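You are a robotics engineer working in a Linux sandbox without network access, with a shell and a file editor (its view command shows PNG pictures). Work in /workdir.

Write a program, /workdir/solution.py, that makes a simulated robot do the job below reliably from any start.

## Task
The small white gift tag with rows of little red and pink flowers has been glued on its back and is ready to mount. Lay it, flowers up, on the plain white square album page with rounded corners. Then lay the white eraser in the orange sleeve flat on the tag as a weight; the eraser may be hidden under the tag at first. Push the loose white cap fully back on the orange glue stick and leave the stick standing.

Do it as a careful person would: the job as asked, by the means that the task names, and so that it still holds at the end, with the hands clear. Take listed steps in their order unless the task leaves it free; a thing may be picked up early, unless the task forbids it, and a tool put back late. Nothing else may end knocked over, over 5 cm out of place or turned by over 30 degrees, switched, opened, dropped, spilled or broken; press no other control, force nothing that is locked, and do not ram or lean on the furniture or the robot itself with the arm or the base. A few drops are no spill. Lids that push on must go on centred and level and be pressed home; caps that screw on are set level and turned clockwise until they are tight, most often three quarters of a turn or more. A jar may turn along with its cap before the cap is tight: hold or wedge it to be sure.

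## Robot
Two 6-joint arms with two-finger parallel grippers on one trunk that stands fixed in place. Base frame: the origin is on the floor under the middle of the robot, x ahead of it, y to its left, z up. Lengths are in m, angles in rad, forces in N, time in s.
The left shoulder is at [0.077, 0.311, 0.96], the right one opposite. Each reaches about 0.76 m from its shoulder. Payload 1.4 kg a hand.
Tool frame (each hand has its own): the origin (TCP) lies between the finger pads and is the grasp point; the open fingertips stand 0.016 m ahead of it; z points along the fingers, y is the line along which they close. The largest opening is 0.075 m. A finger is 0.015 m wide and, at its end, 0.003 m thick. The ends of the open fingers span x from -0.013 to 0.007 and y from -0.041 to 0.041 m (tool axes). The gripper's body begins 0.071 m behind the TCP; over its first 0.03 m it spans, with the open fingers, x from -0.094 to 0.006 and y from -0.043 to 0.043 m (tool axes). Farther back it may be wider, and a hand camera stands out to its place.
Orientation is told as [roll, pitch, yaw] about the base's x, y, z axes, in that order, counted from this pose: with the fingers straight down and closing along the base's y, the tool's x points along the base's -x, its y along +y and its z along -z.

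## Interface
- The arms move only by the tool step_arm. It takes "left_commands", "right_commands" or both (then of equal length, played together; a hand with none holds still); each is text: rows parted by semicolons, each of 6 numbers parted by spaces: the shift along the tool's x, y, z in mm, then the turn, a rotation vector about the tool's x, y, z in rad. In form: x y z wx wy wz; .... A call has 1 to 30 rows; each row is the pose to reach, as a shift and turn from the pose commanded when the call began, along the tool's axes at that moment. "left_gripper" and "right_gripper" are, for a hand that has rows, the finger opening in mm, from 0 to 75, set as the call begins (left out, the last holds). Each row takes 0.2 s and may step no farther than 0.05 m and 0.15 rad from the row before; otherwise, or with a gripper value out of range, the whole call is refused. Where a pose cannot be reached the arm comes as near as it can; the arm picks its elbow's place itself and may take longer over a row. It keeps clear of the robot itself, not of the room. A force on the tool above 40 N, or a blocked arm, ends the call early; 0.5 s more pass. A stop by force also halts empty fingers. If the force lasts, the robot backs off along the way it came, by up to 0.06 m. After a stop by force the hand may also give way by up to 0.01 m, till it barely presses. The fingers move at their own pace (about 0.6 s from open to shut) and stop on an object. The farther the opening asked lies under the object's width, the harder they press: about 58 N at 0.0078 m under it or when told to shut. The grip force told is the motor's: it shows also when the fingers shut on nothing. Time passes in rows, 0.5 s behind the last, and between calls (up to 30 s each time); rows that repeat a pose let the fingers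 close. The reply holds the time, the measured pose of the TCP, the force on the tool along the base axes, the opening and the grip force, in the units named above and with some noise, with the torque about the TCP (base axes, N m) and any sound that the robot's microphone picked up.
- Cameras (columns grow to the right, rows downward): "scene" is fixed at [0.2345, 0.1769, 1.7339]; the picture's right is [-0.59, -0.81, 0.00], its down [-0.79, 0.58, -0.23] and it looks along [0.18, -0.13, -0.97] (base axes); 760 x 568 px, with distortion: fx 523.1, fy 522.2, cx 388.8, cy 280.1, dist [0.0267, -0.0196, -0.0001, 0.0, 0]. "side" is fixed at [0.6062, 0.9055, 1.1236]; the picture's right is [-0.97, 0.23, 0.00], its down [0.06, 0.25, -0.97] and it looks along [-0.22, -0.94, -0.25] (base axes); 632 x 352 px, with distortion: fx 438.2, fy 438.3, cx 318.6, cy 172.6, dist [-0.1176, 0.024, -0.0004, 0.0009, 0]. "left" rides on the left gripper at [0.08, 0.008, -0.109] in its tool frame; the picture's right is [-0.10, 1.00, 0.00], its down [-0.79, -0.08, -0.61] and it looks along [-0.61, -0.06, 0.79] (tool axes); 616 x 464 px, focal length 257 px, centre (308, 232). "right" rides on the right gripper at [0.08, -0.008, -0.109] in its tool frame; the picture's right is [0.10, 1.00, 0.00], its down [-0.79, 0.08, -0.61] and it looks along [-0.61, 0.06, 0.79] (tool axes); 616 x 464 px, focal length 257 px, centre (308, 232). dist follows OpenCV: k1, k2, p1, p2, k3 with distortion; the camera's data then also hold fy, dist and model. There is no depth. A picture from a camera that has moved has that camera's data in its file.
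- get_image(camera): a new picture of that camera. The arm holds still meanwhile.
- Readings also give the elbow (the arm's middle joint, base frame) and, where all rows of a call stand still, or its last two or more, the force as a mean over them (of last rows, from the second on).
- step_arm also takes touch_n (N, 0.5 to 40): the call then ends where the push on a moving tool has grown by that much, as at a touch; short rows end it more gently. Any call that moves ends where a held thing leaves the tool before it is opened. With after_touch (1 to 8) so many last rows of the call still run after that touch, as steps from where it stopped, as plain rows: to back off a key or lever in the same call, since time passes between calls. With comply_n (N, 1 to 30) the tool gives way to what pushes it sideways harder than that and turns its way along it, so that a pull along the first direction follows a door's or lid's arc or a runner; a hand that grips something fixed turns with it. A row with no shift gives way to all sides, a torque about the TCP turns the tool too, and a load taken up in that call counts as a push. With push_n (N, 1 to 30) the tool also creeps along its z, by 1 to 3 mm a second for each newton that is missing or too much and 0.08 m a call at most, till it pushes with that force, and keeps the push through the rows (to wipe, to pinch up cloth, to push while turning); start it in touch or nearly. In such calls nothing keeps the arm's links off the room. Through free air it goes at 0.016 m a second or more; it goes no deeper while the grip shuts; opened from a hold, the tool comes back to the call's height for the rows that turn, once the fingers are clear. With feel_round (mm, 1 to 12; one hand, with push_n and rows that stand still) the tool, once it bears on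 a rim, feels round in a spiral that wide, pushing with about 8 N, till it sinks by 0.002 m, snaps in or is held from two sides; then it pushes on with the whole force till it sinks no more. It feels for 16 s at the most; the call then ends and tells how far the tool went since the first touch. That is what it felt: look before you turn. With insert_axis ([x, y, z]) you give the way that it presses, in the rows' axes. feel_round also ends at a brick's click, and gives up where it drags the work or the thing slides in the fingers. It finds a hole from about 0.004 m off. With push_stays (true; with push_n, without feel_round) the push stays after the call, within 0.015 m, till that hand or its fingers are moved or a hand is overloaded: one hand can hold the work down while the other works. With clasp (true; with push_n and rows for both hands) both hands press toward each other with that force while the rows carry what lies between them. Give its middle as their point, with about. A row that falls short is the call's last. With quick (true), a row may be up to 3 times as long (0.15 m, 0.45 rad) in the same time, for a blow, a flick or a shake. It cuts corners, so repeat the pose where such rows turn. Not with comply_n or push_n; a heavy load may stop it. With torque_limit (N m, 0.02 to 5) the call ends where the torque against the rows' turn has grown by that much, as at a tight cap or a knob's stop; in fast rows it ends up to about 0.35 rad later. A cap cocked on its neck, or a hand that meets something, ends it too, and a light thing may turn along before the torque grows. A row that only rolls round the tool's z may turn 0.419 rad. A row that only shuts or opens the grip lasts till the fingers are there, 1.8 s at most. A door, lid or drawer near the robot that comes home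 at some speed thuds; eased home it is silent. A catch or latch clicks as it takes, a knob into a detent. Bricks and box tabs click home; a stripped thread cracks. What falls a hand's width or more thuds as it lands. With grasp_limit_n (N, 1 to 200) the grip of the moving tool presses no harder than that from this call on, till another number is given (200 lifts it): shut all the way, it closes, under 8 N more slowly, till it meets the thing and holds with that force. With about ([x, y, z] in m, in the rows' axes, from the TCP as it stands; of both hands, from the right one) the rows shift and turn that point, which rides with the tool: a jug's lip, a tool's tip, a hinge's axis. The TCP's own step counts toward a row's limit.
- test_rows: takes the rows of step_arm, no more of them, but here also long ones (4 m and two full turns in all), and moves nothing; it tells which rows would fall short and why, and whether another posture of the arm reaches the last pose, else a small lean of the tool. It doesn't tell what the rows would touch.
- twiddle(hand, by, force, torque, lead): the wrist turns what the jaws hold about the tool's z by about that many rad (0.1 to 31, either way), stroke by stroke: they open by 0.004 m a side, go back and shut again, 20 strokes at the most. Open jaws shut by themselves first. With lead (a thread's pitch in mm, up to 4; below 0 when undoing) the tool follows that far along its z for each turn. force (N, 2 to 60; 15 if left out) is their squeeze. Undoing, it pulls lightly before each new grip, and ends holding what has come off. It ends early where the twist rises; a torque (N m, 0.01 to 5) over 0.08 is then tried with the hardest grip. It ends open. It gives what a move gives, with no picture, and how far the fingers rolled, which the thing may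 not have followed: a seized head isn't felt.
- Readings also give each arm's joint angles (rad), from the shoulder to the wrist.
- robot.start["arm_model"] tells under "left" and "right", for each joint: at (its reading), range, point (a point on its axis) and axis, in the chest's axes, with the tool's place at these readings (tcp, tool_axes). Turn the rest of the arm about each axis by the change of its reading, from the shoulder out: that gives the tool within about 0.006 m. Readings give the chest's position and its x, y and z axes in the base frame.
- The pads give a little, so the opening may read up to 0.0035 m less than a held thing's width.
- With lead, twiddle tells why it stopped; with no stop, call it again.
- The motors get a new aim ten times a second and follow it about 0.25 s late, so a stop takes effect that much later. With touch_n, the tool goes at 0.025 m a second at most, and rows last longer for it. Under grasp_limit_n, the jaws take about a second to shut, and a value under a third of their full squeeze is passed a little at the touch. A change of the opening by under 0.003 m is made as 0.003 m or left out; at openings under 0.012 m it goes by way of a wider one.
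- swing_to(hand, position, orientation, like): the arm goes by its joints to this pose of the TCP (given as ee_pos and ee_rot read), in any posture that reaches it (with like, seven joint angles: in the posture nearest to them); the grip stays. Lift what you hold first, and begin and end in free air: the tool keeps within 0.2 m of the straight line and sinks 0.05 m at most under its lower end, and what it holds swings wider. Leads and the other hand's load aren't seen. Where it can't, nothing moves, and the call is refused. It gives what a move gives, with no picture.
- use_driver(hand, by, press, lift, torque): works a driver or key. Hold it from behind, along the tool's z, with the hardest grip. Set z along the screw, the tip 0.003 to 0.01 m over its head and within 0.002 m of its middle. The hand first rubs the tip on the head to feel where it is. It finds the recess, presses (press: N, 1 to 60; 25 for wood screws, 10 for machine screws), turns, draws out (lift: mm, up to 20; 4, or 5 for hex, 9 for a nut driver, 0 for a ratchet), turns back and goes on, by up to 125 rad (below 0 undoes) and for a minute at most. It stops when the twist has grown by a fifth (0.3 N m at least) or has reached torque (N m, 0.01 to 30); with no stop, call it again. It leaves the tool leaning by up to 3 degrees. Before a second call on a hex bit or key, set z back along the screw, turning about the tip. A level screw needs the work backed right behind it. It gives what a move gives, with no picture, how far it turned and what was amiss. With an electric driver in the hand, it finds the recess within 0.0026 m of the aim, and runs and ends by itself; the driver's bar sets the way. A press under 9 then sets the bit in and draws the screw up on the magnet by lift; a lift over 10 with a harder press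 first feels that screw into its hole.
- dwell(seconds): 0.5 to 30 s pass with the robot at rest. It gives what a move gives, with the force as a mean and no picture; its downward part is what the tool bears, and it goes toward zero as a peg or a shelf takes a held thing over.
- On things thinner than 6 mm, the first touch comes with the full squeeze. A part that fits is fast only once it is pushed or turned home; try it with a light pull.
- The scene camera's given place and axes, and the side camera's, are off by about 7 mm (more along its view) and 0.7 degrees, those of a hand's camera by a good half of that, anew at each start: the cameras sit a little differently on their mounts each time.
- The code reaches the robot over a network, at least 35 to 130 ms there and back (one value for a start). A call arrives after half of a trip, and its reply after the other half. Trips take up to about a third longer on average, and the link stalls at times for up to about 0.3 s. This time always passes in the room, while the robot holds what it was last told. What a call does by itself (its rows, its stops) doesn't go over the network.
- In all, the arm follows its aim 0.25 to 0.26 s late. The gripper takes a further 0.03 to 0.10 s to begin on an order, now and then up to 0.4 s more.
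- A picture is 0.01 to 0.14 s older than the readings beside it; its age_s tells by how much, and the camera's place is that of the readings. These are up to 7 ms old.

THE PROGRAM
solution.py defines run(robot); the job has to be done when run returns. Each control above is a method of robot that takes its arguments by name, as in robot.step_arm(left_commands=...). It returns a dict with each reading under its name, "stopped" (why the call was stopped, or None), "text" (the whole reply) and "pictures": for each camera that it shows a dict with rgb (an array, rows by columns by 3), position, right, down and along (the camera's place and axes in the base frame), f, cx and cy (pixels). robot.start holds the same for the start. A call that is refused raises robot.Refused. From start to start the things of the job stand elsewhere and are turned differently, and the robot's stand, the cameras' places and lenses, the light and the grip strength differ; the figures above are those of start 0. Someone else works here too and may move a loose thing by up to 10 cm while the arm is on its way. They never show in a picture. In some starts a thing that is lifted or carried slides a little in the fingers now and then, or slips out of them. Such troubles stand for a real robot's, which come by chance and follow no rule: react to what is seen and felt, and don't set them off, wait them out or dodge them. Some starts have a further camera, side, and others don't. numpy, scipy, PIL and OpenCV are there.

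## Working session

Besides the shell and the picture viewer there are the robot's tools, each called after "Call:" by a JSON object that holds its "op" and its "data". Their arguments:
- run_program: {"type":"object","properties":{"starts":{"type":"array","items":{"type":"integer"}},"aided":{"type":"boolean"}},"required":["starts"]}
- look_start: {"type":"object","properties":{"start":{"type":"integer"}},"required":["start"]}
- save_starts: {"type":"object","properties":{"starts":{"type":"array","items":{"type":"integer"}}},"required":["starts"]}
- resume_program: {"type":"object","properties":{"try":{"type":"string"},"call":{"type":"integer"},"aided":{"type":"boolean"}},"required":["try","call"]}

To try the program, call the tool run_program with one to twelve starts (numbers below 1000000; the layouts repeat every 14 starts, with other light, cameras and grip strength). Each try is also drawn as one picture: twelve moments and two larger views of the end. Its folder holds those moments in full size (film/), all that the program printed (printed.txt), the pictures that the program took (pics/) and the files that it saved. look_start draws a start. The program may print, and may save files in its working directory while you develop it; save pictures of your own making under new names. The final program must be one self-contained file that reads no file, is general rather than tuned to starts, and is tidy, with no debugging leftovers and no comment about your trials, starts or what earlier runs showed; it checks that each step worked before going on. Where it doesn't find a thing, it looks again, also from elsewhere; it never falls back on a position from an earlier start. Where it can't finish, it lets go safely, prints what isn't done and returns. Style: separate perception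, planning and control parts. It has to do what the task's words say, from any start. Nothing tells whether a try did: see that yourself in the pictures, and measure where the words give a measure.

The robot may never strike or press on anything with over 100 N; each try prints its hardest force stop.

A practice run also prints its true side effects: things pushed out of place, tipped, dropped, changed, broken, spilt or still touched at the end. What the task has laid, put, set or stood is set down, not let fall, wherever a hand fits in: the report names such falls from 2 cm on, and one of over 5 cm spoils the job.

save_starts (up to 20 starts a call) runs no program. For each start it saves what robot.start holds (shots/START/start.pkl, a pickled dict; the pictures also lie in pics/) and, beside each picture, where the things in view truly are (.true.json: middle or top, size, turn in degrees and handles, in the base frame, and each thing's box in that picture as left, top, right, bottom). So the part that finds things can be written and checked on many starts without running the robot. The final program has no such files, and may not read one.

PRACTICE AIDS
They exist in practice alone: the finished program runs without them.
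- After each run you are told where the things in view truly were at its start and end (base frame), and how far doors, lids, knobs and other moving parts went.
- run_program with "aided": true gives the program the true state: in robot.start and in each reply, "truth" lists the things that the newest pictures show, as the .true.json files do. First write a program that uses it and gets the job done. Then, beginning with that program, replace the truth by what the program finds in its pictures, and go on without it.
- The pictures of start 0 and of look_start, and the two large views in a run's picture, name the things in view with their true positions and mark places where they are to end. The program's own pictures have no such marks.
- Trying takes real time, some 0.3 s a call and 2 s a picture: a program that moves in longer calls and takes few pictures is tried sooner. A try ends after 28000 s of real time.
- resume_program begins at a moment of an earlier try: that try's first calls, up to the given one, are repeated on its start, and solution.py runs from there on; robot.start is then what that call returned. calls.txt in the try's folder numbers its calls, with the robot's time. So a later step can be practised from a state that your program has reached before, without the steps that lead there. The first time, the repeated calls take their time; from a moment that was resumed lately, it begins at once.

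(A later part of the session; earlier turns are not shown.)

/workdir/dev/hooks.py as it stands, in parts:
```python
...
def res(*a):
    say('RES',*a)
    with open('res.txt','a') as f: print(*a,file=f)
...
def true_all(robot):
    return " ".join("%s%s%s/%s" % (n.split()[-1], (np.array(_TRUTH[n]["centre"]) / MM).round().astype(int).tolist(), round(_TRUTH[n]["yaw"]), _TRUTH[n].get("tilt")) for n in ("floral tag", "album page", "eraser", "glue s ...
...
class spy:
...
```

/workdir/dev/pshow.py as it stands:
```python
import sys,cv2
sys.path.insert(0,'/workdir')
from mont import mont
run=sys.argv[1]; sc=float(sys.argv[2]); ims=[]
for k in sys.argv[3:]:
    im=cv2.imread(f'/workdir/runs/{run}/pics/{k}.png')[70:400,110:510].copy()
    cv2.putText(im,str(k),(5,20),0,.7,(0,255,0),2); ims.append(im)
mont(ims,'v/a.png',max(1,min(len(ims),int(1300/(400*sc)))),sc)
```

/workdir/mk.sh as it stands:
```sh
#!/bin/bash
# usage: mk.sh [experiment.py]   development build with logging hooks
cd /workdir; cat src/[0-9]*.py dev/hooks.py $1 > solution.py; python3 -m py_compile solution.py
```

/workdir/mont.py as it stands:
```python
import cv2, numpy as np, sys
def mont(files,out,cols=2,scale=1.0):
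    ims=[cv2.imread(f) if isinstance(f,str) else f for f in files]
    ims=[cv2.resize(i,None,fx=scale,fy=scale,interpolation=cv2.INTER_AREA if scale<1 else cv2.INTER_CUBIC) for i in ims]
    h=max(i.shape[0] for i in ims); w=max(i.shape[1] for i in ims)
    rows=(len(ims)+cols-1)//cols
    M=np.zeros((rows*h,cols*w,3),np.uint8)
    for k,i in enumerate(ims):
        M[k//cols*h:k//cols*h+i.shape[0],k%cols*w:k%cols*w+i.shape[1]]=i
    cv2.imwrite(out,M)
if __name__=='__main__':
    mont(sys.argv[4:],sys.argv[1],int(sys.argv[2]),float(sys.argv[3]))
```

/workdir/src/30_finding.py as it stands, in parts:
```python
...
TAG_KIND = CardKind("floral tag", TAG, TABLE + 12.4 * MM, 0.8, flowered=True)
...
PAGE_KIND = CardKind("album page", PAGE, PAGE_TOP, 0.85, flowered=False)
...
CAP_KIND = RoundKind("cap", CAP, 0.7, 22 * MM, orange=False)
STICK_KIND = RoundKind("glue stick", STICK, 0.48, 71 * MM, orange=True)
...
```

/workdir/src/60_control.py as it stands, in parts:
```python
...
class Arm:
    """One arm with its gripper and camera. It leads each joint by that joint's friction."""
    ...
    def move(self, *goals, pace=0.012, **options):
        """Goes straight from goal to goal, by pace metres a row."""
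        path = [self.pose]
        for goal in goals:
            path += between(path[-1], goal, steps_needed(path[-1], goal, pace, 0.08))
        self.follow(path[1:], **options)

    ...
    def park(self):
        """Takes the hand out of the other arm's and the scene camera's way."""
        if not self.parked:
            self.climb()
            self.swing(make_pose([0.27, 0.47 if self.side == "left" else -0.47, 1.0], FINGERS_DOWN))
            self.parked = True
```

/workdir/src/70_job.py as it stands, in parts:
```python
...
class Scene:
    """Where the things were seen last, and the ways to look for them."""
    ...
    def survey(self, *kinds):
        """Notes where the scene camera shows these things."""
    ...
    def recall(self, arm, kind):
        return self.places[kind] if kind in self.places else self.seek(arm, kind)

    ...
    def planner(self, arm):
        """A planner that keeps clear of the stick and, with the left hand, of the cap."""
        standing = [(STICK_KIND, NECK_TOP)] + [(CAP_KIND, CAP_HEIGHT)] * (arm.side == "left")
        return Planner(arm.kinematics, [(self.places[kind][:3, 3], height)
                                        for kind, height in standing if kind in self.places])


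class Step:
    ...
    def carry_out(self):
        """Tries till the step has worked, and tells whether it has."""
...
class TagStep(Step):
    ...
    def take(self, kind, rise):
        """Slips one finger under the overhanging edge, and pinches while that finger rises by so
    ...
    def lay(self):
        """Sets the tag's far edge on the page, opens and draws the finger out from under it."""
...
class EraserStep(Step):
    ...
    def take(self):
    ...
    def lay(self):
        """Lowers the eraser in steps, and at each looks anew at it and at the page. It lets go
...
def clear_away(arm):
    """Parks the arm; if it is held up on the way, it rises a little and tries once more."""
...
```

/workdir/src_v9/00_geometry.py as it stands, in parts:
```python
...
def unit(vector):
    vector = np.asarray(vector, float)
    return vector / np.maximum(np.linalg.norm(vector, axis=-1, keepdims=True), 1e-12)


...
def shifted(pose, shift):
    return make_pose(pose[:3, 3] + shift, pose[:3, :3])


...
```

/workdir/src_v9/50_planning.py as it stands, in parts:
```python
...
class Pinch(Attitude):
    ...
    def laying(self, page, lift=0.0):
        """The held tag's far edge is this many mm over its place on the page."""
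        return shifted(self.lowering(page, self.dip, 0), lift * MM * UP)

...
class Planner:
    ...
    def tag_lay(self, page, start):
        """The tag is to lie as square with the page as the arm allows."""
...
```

Call:
{"op": "resume_program", "data": {"try": "078_start272", "call": 21, "aided": true}}

```text
start 272: the program ran to its end; ended at 80 s after 52 calls; force stops 0; side effects: none; picture: runs/081_start272/film.png
truly, at the start (base frame, m): floral tag middle [0.499, 0.26, 0.772], turned -90.0 degrees; album page middle [0.531, -0.038, 0.76], turned 34.0 degrees; eraser middle [0.5, 0.26, 0.766], turned -90.0 degrees; glue stick middle [0.603, -0.134, 0.803], turned 88.0 degrees; glue stick cap middle [0.44, -0.15, 0.777], turned -90.0 degrees; glue core middle [0.603, -0.134, 0.823], slid to -0.0 (shut 0.0, open 0.012)
truly, at the end (base frame, m): floral tag middle [0.537, -0.023, 0.761], turned -146.0 degrees; album page middle [0.531, -0.038, 0.76], turned 34.0 degrees; eraser middle [0.534, -0.019, 0.767], turned -147.0 degrees; glue stick middle [0.603, -0.134, 0.803], turned 88.0 degrees; glue stick cap middle [0.44, -0.15, 0.777], turned -90.0 degrees
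truly, parts that move: glue core slides from 0 (shut) to 12 (open) mm: -0 at the start, -0 to -0 on the way, -0 at the end; glue stick knob turns from 0 (shut) to 720 (open) degrees: -0 at the start, -0 to -0 on the way, -0 at the end; clip jaw turns from 0 (shut) to 32 (open) degrees: 2 at the start, 2 to 2 on the way, 2 at the end; booklet cover turns from 0 (shut) to 178 (open) degrees: -0 at the start, -0 to -0 on the way, -0 at the end; tag end turns from 0 (shut) to 80 (open) degrees: 0 at the start, 0 to 0 on the way, 0 at the end; tin lid turns from 0 (shut) to 115 (open) degrees: -0 at the start, -0 to -0 on the way, -0 at the end; tag end turns from 0 (shut) to 80 (open) degrees: -0 at the start, -0 to -0 on the way, -0 at the end; tag end turns from 0 (shut) to 80 (open) degrees: 0 at the start, 0 to 0 on the way, 0 at the end
Not done: laying the eraser on the tag, because the tag no longer shows on the page.
```

```bash
cd /workdir && cut -c1-170 runs/080_start272/res.txt | grep -v " ease "
```

```text
cut: runs/080_start272/res.txt: No such file or directory
```

```bash
cd /workdir && cut -c1-190 runs/081_start272/res.txt | grep -v " ease "; grep -n "flowers\|petals\|RES\| l t" runs/081_start272/dev.txt | cut -c1-110 | grep -v "RES   ease" | head -24; grep petals runs/081_start272/dev.txt; ls runs/081_start272/pics | grep png | tr '\n' ' '
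```

```text
tag on page [ 3.69 13.39] 0 ('true', array([ 6., 15.,  1.]), -146.0, 34.0)
  eraser z [ 4.03  7.95 22.34] (array([ 2., 18., 29.]),)
  eraser z [-0.34  9.11 17.72] (array([-2., 20., 24.]),)
  eraser release [ 4.2   8.41 12.39]
eraser [-1.41  5.5  -6.43] ('true', array([-3.,  4.,  6.]), -147.0, -146.0)
TROUBLE the tag no longer shows on the page tag[537,-23,761]-146/0 page[531,-38,760]34/0 eraser[534,-19,767]-147/0 stick[603,-134,803]88/0 cap[440,-150,777]-90/0
END tag[537,-23,761]-146/0 page[531,-38,760]34/0 eraser[534,-19,767]-147/0 stick[603,-134,803]88/0 cap[440,-150,777]-90/0
1:    l t 27.7 p [535.5  -7.  816.4] lag [ 0.6 -1.2 13.3] lead [  2. -29.  13. -10.   3.   2.] F [ 1.5 -1.  -3
2:    l t 28.9 p [535.1  -8.4 817.8] lag [ 1.   0.2 11.9] lead [  1. -27.  14. -13.   9.   6.] F [ 1.5 -1.  -3
3:    l t 30.9 p [537.   -9.5 893.6] lag [-0.3  0.1 15.6] lead [  1. -35.   8.  -0.   4.   2.] F [ 0.1  0.6 -2
4:    l t 32.5 p [514.3 -16.9 908.1] lag [-2.1 -0.1 -8.1] lead [  3.  22. -15.  14.   4.   3.] F [-4.4  3.1 -0
5:    l t 33.3 p [515.5 -17.7 909.7] lag [-3.3  0.7 -9.7] lead [ 4. 12. 10.  2.  5.  5.] F [-4.1  3.3 -0.3] w 
7:    flowers [44. 64.]
12:    flowers [45. 64.]
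13:RES tag on page [ 3.69 13.39] 0 ('true', array([ 6., 15.,  1.]), -146.0, 34.0)
14:    l t 34.4 p [510.7 -30.1 909.6] lag [-3.3  0.7 -9.8] lead [ 4. 12. 10.  2.  5.  5.] F [0.7 1.1 1.9] w 74
15:    l t 36.0 p [269.2 470.7 995. ] lag [ 0.8 -0.8  4.8] lead [ -3. -10. -11.   8. -12.  -3.] F [4.  0.9 0.6
16:    l t 36.8 p [268.6 469.1 995.3] lag [1.4 0.8 4.5] lead [ -3.  -9. -11.   2.  -7.  -5.] F [-0.4 -1.7 -1.7
19:    l t 38.4 p [484.8 252.6 907.4] lag [-2.   0.8 -7.2] lead [-2. 14.  5. -1. -0.  6.] F [0.9 0.4 2.7] w 74
20:    l t 39.2 p [484.7 252.4 907.3] lag [-1.9  1.  -7.1] lead [-2. 14.  4. -1.  2.  8.] F [-0.6 -0.1  1. ] w
25:    l t 42.0 p [502.9 253.9 808. ] lag [-2.7 -0.  -5.3] lead [ -0.   8.  10. -10.  -1.   5.] F [0.7 0.1 2.2
31:    l t 43.6 p [494.  251.8 786.9] lag [-3.2 -1.  -4. ] lead [ 5.  7.  5. -1.  7.  7.] F [0.1 0.4 1.1] w 74
36:    l t 44.8 p [493.  250.1 776.7] lag [-2.7  0.1 -5.2] lead [ 3. 12.  2. -2.  7.  6.] F [0.7 0.  2.2] w 74
37:    l t 45.6 p [494.9 252.  778.4] lag [ 2.7 -1.7  5. ] lead [  4. -11.  -2.  -0.   2.   3.] F [ 6.2 -0.9 -
38:    l t 46.5 p [494.4 249.5 777.7] lag [-0.5 -1.2  2.3] lead [ 3. -9.  4.  1.  1.  1.] F [ 2.2 -0.2 -1.2] w
39:    l t 48.7 p [493.8 249.2 777.2] lag [ 0.1 -0.9  2.8] lead [ 2. -9.  4.  0. -0.  0.] F [ 2.9 -0.6  0.1] w
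40:    l t 50.3 p [492.7 249.9 795.5] lag [ 4.7 -1.1  8.5] lead [  2. -15. -10.   7.   2.   2.] F [-0.2 -0.5 -
44:    l t 56.2 p [526.1 -29.  802.5] lag [-0.3 -1.7 -3.1] lead [ 2. 11. -9.  1. -4. -7.] F [-6.2  3.9 -0.2] w
52:RES   eraser z [ 4.03  7.95 22.34] (array([ 2., 18., 29.]),)
53:    l t 57.6 p [521.4 -23.7 788.6] lag [ 4.3  0.3 10.9] lead [ -5. -25.  12. -14.  -3.  -1.] F [ 5.8 -4.5 -
59:RES   eraser z [-0.34  9.11 17.72] (array([-2., 20., 24.]),)
    petals 151 0.0
034_left.png 035_left.png 039_scene.png 042_left.png 045_left.png 047_left.png 054_left.png 057_left.png 059_left.png 081_left.png 087_scene.png 
```

```bash
cd /workdir && sed -n 6,13p runs/081_start272/dev.txt | cut -c1-150;  sed -n 41,60p runs/081_start272/dev.txt | cut -c1-150; python3 dev/pshow.py 081_start272 0.8 035_left 057_left 059_left 081_left
```

```text
    PIC 0 left
    flowers [44. 64.]
    fits album page [(0.98, 0.81, 1), (0.98, 0.81, 1), (0.11, 0.71, 1)]
    level miss 0.4 [-2.95 -1.23] errors [ -0.    0.4  -0.   -2.9  -1.    1.8 -12.   -2.2  -0.3]
  track album page [-16.41  -8.65   0.5    0.07   0.14   0.41]
    PIC 1 left
    flowers [45. 64.]
RES tag on page [ 3.69 13.39] 0 ('true', array([ 6., 15.,  1.]), -146.0, 34.0)
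    PIC 6 left
    held 0.16 [0.95, 0.95, 0.95] [-0.43  0.79 -0.34 -0.01 -0.68  0.56]
  plan lay the eraser score 1.00 [(-55, 55)]
    l t 56.2 p [526.1 -29.  802.5] lag [-0.3 -1.7 -3.1] lead [ 2. 11. -9.  1. -4. -7.] F [-6.2  3.9 -0.2] w 60.9 g 37.4  
    PIC 7 left
    held 0.64 [0.86, 0.86, 0.86] [-0.22 -0.07 -0.26  0.26  1.58 -0.57]
    fits album page [(0.73, 0.69, 1), (0.72, 0.69, 1), (0.66, 0.61, 1)]
    fits album page [(0.73, 0.69, 1), (0.7, 0.7, 1), (0.54, 0.68, 1)]
    fits album page [(0.86, 0.68, 1), (0.73, 0.69, 1), (0.0, 0.73, 1)]
    level miss -9.1 [0.39 0.34] errors [ -0.    1.7   0.4  -4.8  -0.1   2.7 -16.2  -5.5   7.1]
  track album page [-3.7   6.17 -0.44  0.03 -0.09  1.27]
RES   eraser z [ 4.03  7.95 22.34] (array([ 2., 18., 29.]),)
    l t 57.6 p [521.4 -23.7 788.6] lag [ 4.3  0.3 10.9] lead [ -5. -25.  12. -14.  -3.  -1.] F [ 5.8 -4.5 -1.5] w 60.9 g 36.5  
    PIC 8 left
    held 0.77 [0.82, 0.82, 0.82] [ 0.14  0.04 -0.03 -0.2  -0.28  0.4 ]
    fits album page [(0.89, 0.59, 1), (0.89, 0.59, 1), (0.78, 0.6, 1)]
    level miss 0.1 [0.09 0.09] errors [ -0.    1.7   0.4  -4.7  -0.1   2.8 -16.1  -5.5   7.3]
  track album page [ 1.48  4.01 -0.06 -0.14 -0.09  0.33]
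RES   eraser z [-0.34  9.11 17.72] (array([-2., 20., 24.]),)
RES   ease [ 4.09  4.24 -5.22]
```

View /workdir/v/a.png

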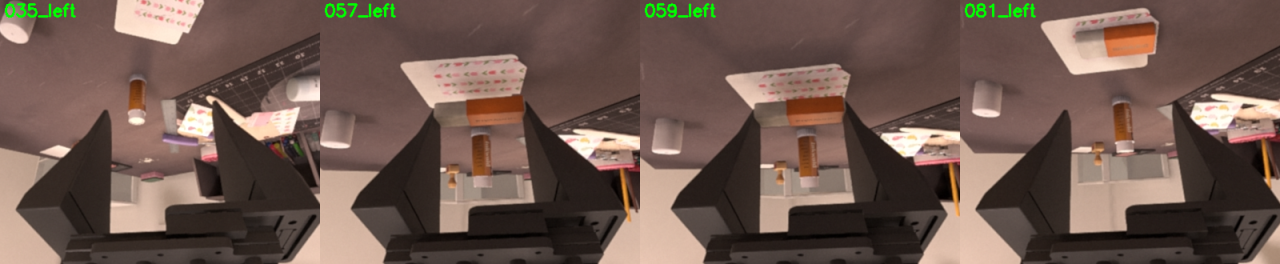

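```bash
cd /workdir && cat > dev/x_side.py <<'EOF'

class Wrong(TagStep):
    shift = np.zeros(3)
    def track_page(self, leeway):
        return shifted(self.scene.places[PAGE_KIND], self.shift)
def run(robot):
    robot = spy(robot)
    scene, arm, right = Scene(robot), Arm(robot, "left"), Arm(robot, "right")
    clear_away(right)
    w = Wrong(scene, arm); scene.survey(TAG_KIND, PAGE_KIND, STICK_KIND, CAP_KIND); w.take(TAG_KIND, (3, 8))
    page = scene.recall(arm, PAGE_KIND); pinch = scene.planner(arm).tag_lay(page, arm.pose)
    arm.move(shifted(pinch.laying(page, 25), -0.02 * pinch.ahead), hold=1)
    page = TagStep.track_page(w, 0.04)
    w.shift = 0.082 * unit(np.array([0.15, 1, 0]))
    scene.survey = lambda *k: None
    w.lay(); del scene.survey
    arm.park(); scene.survey(); res("LAID", true_all(robot))
    tag_step = TagStep(scene, arm); tag_step.yaw, tag_step.twist = w.yaw, w.twist
    if tag_step.carry_out():
        EraserStep(scene, arm, tag_step.laid).carry_out()
    clear_away(arm); scene.survey(); res("END", true_all(robot))
EOF
./mk.sh dev/x_side.py
```

```text
(no output)
```

Call:
{"op": "run_program", "data": {"starts": [118,266,263], "aided": true}}

```text
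start 118: the program ran to its end; ended at 237 s after 187 calls; force stops 0; side effects: none; picture: runs/082_start118/film.png
truly, at the start (base frame, m): floral tag middle [0.499, 0.26, 0.772], turned -90.0 degrees; album page middle [0.531, -0.038, 0.76], turned 34.0 degrees; eraser middle [0.5, 0.26, 0.766], turned -90.0 degrees; glue stick middle [0.603, -0.134, 0.803], turned 88.0 degrees; glue stick cap middle [0.44, -0.15, 0.777], turned -90.0 degrees; glue core middle [0.603, -0.134, 0.823], slid to -0.0 (shut 0.0, open 0.012); glue stick knob middle [0.603, -0.134, 0.764], turned to -0.0 degrees (shut 0.0, open 720.0)
truly, at the end (base frame, m): floral tag middle [0.519, -0.034, 0.761], turned -127.0 degrees; album page middle [0.516, -0.032, 0.76], turned 54.0 degrees; eraser middle [0.52, -0.038, 0.767], turned -127.0 degrees; glue stick middle [0.603, -0.134, 0.803], turned 88.0 degrees; glue stick cap middle [0.44, -0.15, 0.777], turned -90.0 degrees
truly, parts that move: glue core slides from 0 (shut) to 12 (open) mm: -0 at the start, -0 to -0 on the way, -0 at the end; glue stick knob turns from 0 (shut) to 720 (open) degrees: -0 at the start, -0 to -0 on the way, -0 at the end; clip jaw turns from 0 (shut) to 32 (open) degrees: 2 at the start, 2 to 2 on the way, 2 at the end; tag end turns from 0 (shut) to 80 (open) degrees: 0 at the start, 0 to 0 on the way, 0 at the end; tin lid turns from 0 (shut) to 115 (open) degrees: -0 at the start, -0 to -0 on the way, -0 at the end; booklet cover turns from 0 (shut) to 178 (open) degrees: -0 at the start, -0 to -0 on the way, -0 at the end; tag end turns from 0 (shut) to 80 (open) degrees: -0 at the start, -0 to -0 on the way, -0 at the end; tag end turns from 0 (shut) to 80 (open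) degrees: 0 at the start, 0 to 0 on the way, 0 at the end

start 266: the program ran to its end; ended at 217 s after 167 calls; force stops 0; side effects: none; picture: runs/082_start266/film.png
truly, at the start (base frame, m): floral tag middle [0.549, 0.26, 0.772], turned -90.0 degrees; album page middle [0.501, -0.004, 0.76], turned -84.0 degrees; eraser middle [0.55, 0.26, 0.766], turned -90.0 degrees; glue stick middle [0.564, -0.086, 0.803], turned 30.0 degrees; glue stick cap middle [0.49, -0.15, 0.777], turned -90.0 degrees; glue core middle [0.564, -0.086, 0.823], slid to -0.0 (shut 0.0, open 0.012); glue stick knob middle [0.564, -0.086, 0.764], turned to -0.0 degrees (shut 0.0, open 720.0)
truly, at the end (base frame, m): floral tag middle [0.503, -0.004, 0.761], turned -85.0 degrees; album page middle [0.501, -0.004, 0.76], turned -84.0 degrees; eraser middle [0.506, -0.011, 0.767], turned -84.0 degrees; glue stick middle [0.564, -0.086, 0.803], turned 30.0 degrees; glue stick cap middle [0.49, -0.15, 0.777], turned -90.0 degrees
truly, parts that move: glue core slides from 0 (shut) to 12 (open) mm: -0 at the start, -0 to -0 on the way, -0 at the end; glue stick knob turns from 0 (shut) to 720 (open) degrees: -0 at the start, -0 to -0 on the way, -0 at the end; clip jaw turns from 0 (shut) to 32 (open) degrees: 2 at the start, 2 to 2 on the way, 2 at the end; tag end turns from 0 (shut) to 80 (open) degrees: 0 at the start, 0 to 0 on the way, 0 at the end; tin lid turns from 0 (shut) to 115 (open) degrees: -0 at the start, -0 to -0 on the way, -0 at the end; booklet cover turns from 0 (shut) to 178 (open) degrees: -0 at the start, -0 to -0 on the way, -0 at the end; tag end turns from 0 (shut) to 80 (open) degrees: -0 at the start, -0 to -0 on the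 way, -0 at the end; tag end turns from 0 (shut) to 80 (open) degrees: -0 at the start, -0 to -0 on the way, -0 at the end

start 263: the program ran to its end; ended at 207 s after 192 calls; force stops 0; side effects: none; picture: runs/082_start263/film.png
truly, at the start (base frame, m): floral tag middle [0.499, 0.21, 0.772], turned -90.0 degrees; album page middle [0.523, 0.034, 0.76], turned -85.0 degrees; eraser middle [0.5, 0.21, 0.766], turned -90.0 degrees; glue stick middle [0.622, -0.227, 0.803], turned 18.0 degrees; glue stick cap middle [0.44, -0.2, 0.777], turned -90.0 degrees; glue core middle [0.622, -0.227, 0.823], slid to -0.0 (shut 0.0, open 0.012); glue stick knob middle [0.622, -0.227, 0.764], turned to -0.0 degrees (shut 0.0, open 720.0)
truly, at the end (base frame, m): floral tag middle [0.521, 0.209, 0.768], turned -90.0 degrees; album page middle [0.523, 0.034, 0.76], turned -85.0 degrees; eraser middle [0.5, 0.21, 0.766], turned -90.0 degrees; glue stick middle [0.622, -0.227, 0.803], turned 18.0 degrees; glue stick cap middle [0.44, -0.2, 0.777], turned -90.0 degrees
truly, parts that move: glue core slides from 0 (shut) to 12 (open) mm: -0 at the start, -0 to -0 on the way, -0 at the end; glue stick knob turns from 0 (shut) to 720 (open) degrees: -0 at the start, -0 to -0 on the way, -0 at the end; clip jaw turns from 0 (shut) to 32 (open) degrees: 2 at the start, 2 to 2 on the way, 2 at the end; tag end turns from 0 (shut) to 80 (open) degrees: 0 at the start, 0 to 0 on the way, 0 at the end; tin lid turns from 0 (shut) to 115 (open) degrees: -0 at the start, -0 to -0 on the way, -0 at the end; booklet cover turns from 0 (shut) to 178 (open) degrees: -0 at the start, -0 to -0 on the way, -0 at the end; tag end turns from 0 (shut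) to 80 (open) degrees: -0 at the start, -0 to -0 on the way, -0 at the end; tag end turns from 0 (shut) to 80 (open) degrees: 0 at the start, 0 to 0 on the way, 0 at the end
Not done: laying the tag on the page, because the floral tag is no longer in its place.
```

```bash
cd /workdir && for d in runs/082_*; do echo $d; cut -c1-140 $d/res.txt | grep -v " ease \|eraser z"; done
```

```text
runs/082_start118
LAID tag[545,42,760]-137/0 page[531,-38,760]34/0 eraser[500,260,766]-90/0 stick[603,-134,803]88/0 cap[440,-150,777]-90/0
  stroke 168 -40 -46 edge [365. 256. 760.] [541.  36.] tag[545,42,760]-137/0 page[531
  stroke 142 0 -25 edge [365. 256. 760.] [515.  41.] tag[518,50,760]-115/0 page[528
  stroke 110 0 -9 edge [365. 256. 760.] [483.  42.] tag[486,51,760]-99/0 page[518,
  stroke 72 0 0 edge [368.  39. 760.] [449.  39.] tag[452,50,760]-91/0 page[516,
  stroke 38 0 -1 edge [368.  40. 760.] [415.  40.] tag[417,50,760]-92/0 page[516,
  stroke 12 0 0 edge [369.  39. 760.] [390.  39.] tag[391,47,760]-91/0 page[516,
  stroke 0 0 -1 edge [368.  37. 760.] [377.  37.] tag[379,44,760]-91/0 page[516,
tag on page [ 1.  -3.9] -1 ('true', array([ 3., -2.,  1.]), -127.0, 54.0)
  eraser release [ 3.75 -4.2  10.9 ]
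eraser [ 4.2  -1.73 -0.45] ('true', array([ 1., -4.,  6.]), -127.0, -127.0)
END tag[519,-34,761]-127/0 page[516,-32,760]54/0 eraser[520,-38,767]-127/0 stick[603,-134,803]88/0 cap[440,-150,777]-90/0
runs/082_start263
LAID tag[521,209,768]-90/19 page[523,34,760]-85/0 eraser[500,210,766]-90/0 stick[622,-227,803]18/0 cap[440,-200,777]-90/0
TROUBLE the floral tag is no longer in its place tag[521,209,768]-90/19 page[725,615,760]-73/0 eraser[500,210,766]-90/0 stick[622,-227,803]1
TROUBLE the floral tag is no longer in its place tag[521,209,768]-90/19 page[725,615,760]-73/0 eraser[500,210,766]-90/0 stick[622,-227,803]1
TROUBLE the floral tag is no longer in its place tag[521,209,768]-90/19 page[725,615,760]-73/0 eraser[500,210,766]-90/0 stick[622,-227,803]1
TROUBLE the floral tag is no longer in its place tag[521,209,768]-90/19 page[725,615,760]-73/0 eraser[500,210,766]-90/0 stick[622,-227,803]1
TROUBLE the floral tag is no longer in its place tag[521,209,768]-90/19 page[725,615,760]-73/0 eraser[500,210,766]-90/0 stick[622,-227,803]1
TROUBLE the floral tag is no longer in its place tag[521,209,768]-90/19 page[725,615,760]-73/0 eraser[500,210,766]-90/0 stick[622,-227,803]1
END tag[521,209,768]-90/19 page[523,34,760]-85/0 eraser[500,210,766]-90/0 stick[622,-227,803]18/0 cap[440,-200,777]-90/0
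runs/082_start266
LAID tag[512,75,760]-87/0 page[501,-4,760]-84/0 eraser[550,260,766]-90/0 stick[564,-86,803]30/0 cap[490,-150,777]-90/0
  stroke 89 -60 5 edge [414. 269. 760.] [510.  80.] tag[512,75,760]-87/0 page[501,
  stroke 57 0 1 edge [419.  95. 760.] [486.  95.] tag[487,92,760]-89/0 page[501,
  stroke 23 0 1 edge [420.  96. 760.] [453.  96.] tag[453,91,760]-89/0 page[501,
  stroke 7 0 1 edge [419.  94. 760.] [436.  94.] tag[437,89,760]-89/0 page[501,
  stroke 0 0 0 edge [418.  92. 760.] [427.  92.] tag[429,87,760]-90/0 page[501,
tag on page [ 1.61 -2.92] 1 ('true', array([2., 0., 1.]), -85.0, -84.0)
  eraser release [ 3.26 -5.62 11.33]
eraser [ 2.59 -3.07 -0.1 ] ('true', array([ 3., -7.,  6.]), -84.0, -85.0)
END tag[503,-4,761]-85/0 page[501,-4,760]-84/0 eraser[506,-11,767]-84/0 stick[564,-86,803]30/0 cap[490,-150,777]-90/0
```

```bash
cd /workdir && sed -n 8,46p runs/082_start263/dev.txt | cut -c1-165; ls runs/082_start263/pics | grep png | head -12 | tr '\n' ' '
```

```text
    l t 4.5 p [454.6 217.2 906.7] lag [-2.3  0.2 -6.7] lead [ 2. 13.  7. -2.  5.  7.] F [-2.2  0.1  2.4] w 75.0 g 0.1  
    l t 5.3 p [454.4 216.5 906.7] lag [-2.1  0.9 -6.7] lead [-0. 13.  6. -2.  4.  6.] F [-1.   0.7  1.7] w 75.0 g 0.2  
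    PIC 1 left
    fits floral tag [(0.94, 1.0, 1), (0.94, 1.0, 1), (0.94, 1.0, 1)]
    level miss 5.9 [ 0.38 -2.15] errors [ 0.  -0.1 -0.  -1.9  0.6 -0.5 -6.4 -5.4  1.6]
    l t 7.0 p [456.2 212.1 909.7] lag [-1.9  0.4 -5.1] lead [ 0. 10.  4. -0.  2.  2.] F [-0.7 -0.2  1. ] w 14.1 g 0.0  
  plan take the tag score 1.00 [(-2, 31)]
    l t 8.3 p [450.9 206.6 897.9] lag [-1.6  0.9  2. ] lead [  1. -11.  11.  -6.   2.  -6.] F [ 2.  -1.1 -1.7] w 14.1 g 0.0  
    l t 9.1 p [450.7 206.2 897.7] lag [-1.4  1.3  2.2] lead [ -0. -11.  10.  -5.   3.  -5.] F [ 2.4 -1.3 -1.3] w 14.1 g 0.1  
    l t 11.5 p [448.5 207.9 803.8] lag [ 1.9 -0.2 -0.4] lead [-2.  9. -6. -8.  0. -5.] F [-1.4  0.4  2.6] w 14.1 g 0.0  
    PIC 2 left
    fits floral tag [(0.92, 0.79, 1), (0.92, 0.79, 1), (0.92, 0.79, 1)]
    level miss 1.3 [-1.68 -0.23] errors [ 0.  -0.   0.1 -2.3  1.7  1.9 -5.6 -6.7  3.1]
  track floral tag [ 1.73  1.37 -0.25  0.04 -0.05  2.64]
  plan take the tag score 1.00 [(0, 31)]
    l t 13.6 p [457.1 206.6 778.3] lag [ 0.6 -0.7 -1.3] lead [ 5. 13. -7. -9. 13. -2.] F [-1.1  1.4  2.5] w 14.1 g 0.1  
    PIC 3 left
    fits floral tag [(0.92, 0.8, 1), (0.92, 0.8, 1), (0.92, 0.8, 1)]
    level miss 0.2 [ 0.04 -0.03] errors [ 0.  -0.   0.1 -2.3  1.7  1.9 -5.6 -6.7  3.2]
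  track floral tag [ 0.68 -0.22 -0.01 -0.05  0.06 -0.07]
    l t 14.6 p [459.3 207.1 776.9] lag [ 0.1  0.3 -1.6] lead [ 1.  6. -5.  2.  4.  1.] F [-1.1  0.4 -0.1] w 14.1 g 0.1  
    l t 15.4 p [459.5 206.9 777.3] lag [ 0.8 -1.7  4.8] lead [  4. -12.   4.  -4.   3.   0.] F [ 2.5 -1.5 -5.4] w 14.1 g 0.1  
    l t 16.2 p [459.  206.7 777.7] lag [ 2.  -1.5  4.9] lead [  3. -13.  -2.   4.   5.   4.] F [-0.2  0.  -3.4] w 14.1 g 0.1  
    l t 17.8 p [478.9 207.1 779.3] lag [-0.1 -0.1 -4.5] lead [-0. 11. -9. 12. -2. -0.] F [-3.4  0.1  3.7] w 14.1 g 0.1  
    l t 18.8 p [480.9 206.5 785.9] lag [ 2.3 -1.3  2.9] lead [ 1. -9. -8. 15.  2.  6.] F [ 0.4 -1.5 -3.8] w 14.1 g 0.0  
    l t 20.4 p [484.4 206.5 793.9] lag [ 3.1 -1.2  5. ] lead [ -2. -11.  -4.   3.  -3.  -3.] F [-0.7 -0.7 -2.8] w 0.8 g 0.0  
    l t 22.3 p [483.4 206.8 818.7] lag [0.1 0.2 2.4] lead [  0. -10.   0.   9.   2.   1.] F [ 1.6 -1.1 -3.7] w 0.8 g 0.0  
    PIC 4 left
    ridge 1.01
    fits floral tag [(0.52, 1.0, 1), (0.51, 1.0, 1), (0.48, 1.0, 0)]
  plan lay the tag score 0.88 [(365, 31)]
    l t 26.3 p [471.8  27.8 815. ] lag [-0.6  0.4 -3.4] lead [  2.  12. -11.  13.   8.   6.] F [-2.6  2.8  1.3] w 0.8 g 0.0  
    PIC 5 left
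    fits album page [(0.99, 0.64, 1), (0.54, 0.68, 1), (0.53, 0.69, 1)]
    level miss -1.5 [ 0.2  -0.34] errors [ 0.   0.2  0.2 -2.5  2.1  2.  -6.2 -7.2  3. ]
  track album page [12.69 -1.39  0.01 -0.07  0.21  0.54]
  plan lay the tag score 0.88 [(365, 31)]
    l t 27.7 p [485.   26.8 814. ] lag [-0.2  0.9 -4.6] lead [-3.  9. -6. 13. -8.  2.] F [-1.8  2.3  2.1] w 0.8 g 0.1  
  plan lay the tag score 0.91 [(365, 31)]
000_left.png 000_right.png 000_scene.png 000_side.png 003_scene.png 006_left.png 012_left.png 015_left.png 024_left.png 027_left.png 040_scene.png 044_left.png 
```

```bash
cd /workdir && ls && wc -l src/* && cat src/60_control.py
```

```text
__pycache__
crops.py
dev
final_a.py
final_b.py
mk.sh
mkfinal.sh
mont.py
pics
plot.py
runs
shots
solution.py
src
src_v1
src_v2
src_v3
src_v4
src_v5
src_v6
src_v7
src_v8
src_v9
start0
summ.py
v
  115 src/00_geometry.py
  228 src/10_vision.py
  148 src/20_shapes.py
  314 src/30_finding.py
  113 src/40_kinematics.py
  220 src/50_planning.py
  193 src/60_control.py
  562 src/70_job.py
 1893 total

# ======================================================================================
# Control
# ======================================================================================

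JOINT_STIFFNESS = np.array([80.0, 80.0, 80.0, 10.0, 10.0, 10.0])    # N m per rad
MOST_ROWS, LONGEST_SHIFT, LONGEST_TURN = 30, 0.045, 0.14            # of a call, and of its rows
LONGEST_JOINT_TURN = 0.07                                           # in a row, lest the arm sway


class Arm:
    """One arm with its gripper and camera. It leads each joint by that joint's friction."""

    def __init__(self, robot, side):
        self.robot, self.side = robot, side
        self.motors = Kinematics(robot.start, side)    # the arm as its readings tell it
        self.calibration = Calibration(self.motors)
        self.reading = self.joints = self.opening = None
        self.parked, self.sounds = False, ""
        self.load = None      # the pose of what the fingers hold, in the tool frame
        self.source = None    # the tool's pose where it took that
        self.read(robot.start)
        self.aim = self.reading
        picture = robot.start["pictures"][side]
        self.mount = fit_mount(picture, inverse(self.reading) @ camera_pose(picture), self.opening)

    def read(self, reply):
        def reading(name):
            return np.array(reply[f"{self.side}_{name}"], float)

        rotation = Rotation.from_euler("xyz", reading("ee_rot")).as_matrix() @ FINGERS_DOWN
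        self.reading = make_pose(reading("ee_pos"), rotation)
        joints = reading("joint angles")[self.motors.moving]
        self.joints = self.motors.solve(self.reading, joints)[0]
        self.opening = float(reading("width"))
        self.sounds += str(reply.get("heard", ""))

    def order(self, control, aim, **arguments):
        """Calls one of the robot's controls, which is to leave the hand with this aim."""
        try:
            reply = control(**arguments)
        except self.robot.Refused as refusal:
            raise Trouble(f"the {self.side} arm refused a move ({refusal})") from refusal
        self.read(reply)
        self.aim, self.parked = aim, False
        record(self, reply)  # DEV
        if reply["stopped"]:
            self.aim = self.reading
            if "held thing left" in reply["stopped"]:
                self.load = None
            raise Trouble(f"the {self.side} arm did not get through ({reply['stopped']})")

    @property
    def kinematics(self):
        """The arm as it really is, as far as the camera has shown."""
        return self.calibration.kinematics

    @property
    def pose(self):
        return self.kinematics.forward(self.joints)

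    def look(self):
        """A view from the hand's camera, with the fingers left out."""
        picture = self.robot.get_image(camera=self.side)["pictures"][self.side]
        view = View(picture, self.pose @ self.mount, *self.calibration.doubts(self.joints))
        keep(view, picture, self)  # DEV
        for hull in Fingers(self.opening).hulls:
            view.hide(apply(self.pose, hull), 2)
        return view

    def friction(self):
        """How far each joint trails its aim; the shoulder's share grows with its load."""
        wrist = self.kinematics.chain(self.joints)[1][3]
        reach = level_distance(wrist, self.kinematics.base)
        return np.array([2.5, 4 + 27 * reach, 6.0, 4.0, 4.5, 4.5]) * 1e-3

    def play(self, aims, opening=None, **options):
        """Commands these poses, one to a row."""
        path = []
        for last, aim in zip([self.aim, *aims], aims):
            path += between(last, aim, steps_needed(last, aim, LONGEST_SHIFT, LONGEST_TURN))
        if opening is not None:
            options[f"{self.side}_gripper"] = opening / MM
        for first in range(0, len(path), MOST_ROWS):
            poses = path[first:first + MOST_ROWS]
            rows = [step_between(np.eye(4), inverse(self.aim) @ pose) for pose in poses]
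            options[f"{self.side}_commands"] = "; ".join(
                "%.3f %.3f %.3f %.6f %.6f %.6f" % (*row[:3] / MM, *row[3:]) for row in rows)
            self.order(self.robot.step_arm, poses[-1], **options)

    def follow(self, poses, hold=0, **options):
        """Leads the tool through these poses, and holds the last for so many rows."""
        friction, joints, aims = self.friction(), self.joints, []
        lead = np.zeros(6)
        for pose in poses:
            following = self.kinematics.solve(pose, joints)[0]
            lead = np.clip(lead + (following - joints) / 0.002 * friction, -friction, friction)
            count = int(np.abs(following - joints).max() / LONGEST_JOINT_TURN) + 1
            aims += map(self.motors.forward, np.linspace(joints, following, count + 1)[1:] + lead)
            joints = following
        self.play(aims + aims[-1:] * hold, **options)

    def move(self, *goals, pace=0.012, **options):
        """Goes straight from goal to goal, by pace metres a row."""
        path = [self.pose]
        for goal in goals:
            path += between(path[-1], goal, steps_needed(path[-1], goal, pace, 0.08))
        self.follow(path[1:], **options)

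    def lift(self, height, **options):
        self.move(shifted(self.pose, height * UP), **options)

    def settle(self, goal, tolerance, point=(0, 0, 0), tries=6):
        """Corrects until the tool's point lies within the tolerance (level, upward) of the goal.

        Where the hand rests on something, the goal is raised a little.
        """
        for _ in range(tries):
            before = apply(self.pose, point)
            miss = apply(goal, point) - before
            if np.hypot(*miss[:2]) <= tolerance[0] and abs(miss[2]) <= tolerance[1]:
                return
            self.move(goal, pace=0.005)
            progress = np.linalg.norm(apply(self.pose, point) - before)
            if np.linalg.norm(miss) > 3 * MM and progress < 0.5 * MM:
                goal = shifted(goal, 1.5 * MM * UP)
                self.move(shifted(goal, 2 * MM * UP), pace=0.005)
                res("  rests")  # DEV
        if np.linalg.norm(apply(goal, point) - apply(self.pose, point)) > 6 * MM:
            raise Trouble(f"the {self.side} hand does not get to its place")

    def ease_down(self, goal, point):
        """Lowers the tool's point to the goal's height or a little under it, in steps so short
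        that a joint which breaks free does not slip far."""
        for _ in range(30):
            res("  ease", (apply(goal, point) - apply(self.pose, point)) / MM)  # DEV
            if apply(self.pose, point)[2] < apply(goal, point)[2]:
                return
            self.play([shifted(self.aim, -1.5 * MM * UP)])
        raise Trouble(f"the {self.side} hand does not get down to its place")

    def press(self, poses, point, force):
        """Takes these poses while it pushes straight down through the tool's point, by leading the
        soft joints beyond them."""
        joints, goals = self.joints, []
        lead = self.friction() * [0, 0.8, 0.4, 0, 0, 0]
        for pose in poses:
            joints = self.kinematics.solve(pose, joints)[0]
            torques = self.kinematics.jacobian(joints, point)[1][:3].T @ (-force * UP)
            goals.append(joints + torques / JOINT_STIFFNESS + lead)
        start = self.motors.solve(self.aim, self.joints)[0]
        ramp = [start + (goals[0] - start) * share for share in (0.25, 0.5, 0.75)]
        self.play([self.motors.forward(aim) for aim in ramp + goals + goals[-1:]])

    def grip(self, opening, rows=2, **options):
        self.play([self.aim] * rows, opening, **options)

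    def swing(self, pose):
        """Goes through free air by the joints and comes to rest."""
        joints = self.kinematics.posture(pose)[0]
        goal = self.motors.forward(joints)
        like = np.zeros(len(self.motors.moving))
        like[self.motors.moving] = joints
        angles = Rotation.from_matrix(goal[:3, :3] @ FINGERS_DOWN).as_euler("xyz")
        self.order(self.robot.swing_to, goal, hand=self.side, position=goal[:3, 3].tolist(),
                   orientation=angles.tolist(), like=like.tolist())
        self.play([goal])

    def aloft(self, pose):
        """The pose raised to the safe height, and drawn back where the arm's reach asks for it."""
        raised = shifted(pose, max(0, SAFE_HEIGHT - pose[2, 3]) * UP)
        inward = unit((self.kinematics.base - pose[:3, 3]) * [1, 1, 0])
        options = [shifted(raised, back * inward) for back in (0, 0.02, 0.04, 0.07)]
        return next((near for near in options if self.kinematics.posture(near)[1] > 0), raised)

    def climb(self):
        if self.pose[2, 3] < SAFE_HEIGHT - 0.02:
            self.move(self.aloft(self.pose))

    def travel(self, pose):
        """Goes to a pose by way of the safe height."""
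        self.climb()
        self.swing(self.aloft(pose))
        if pose[2, 3] < SAFE_HEIGHT - 0.01:
            self.move(pose, hold=1)

    def park(self):
        """Takes the hand out of the other arm's and the scene camera's way."""
        if not self.parked:
            self.climb()
            self.swing(make_pose([0.27, 0.47 if self.side == "left" else -0.47, 1.0], FINGERS_DOWN))
            self.parked = True
```

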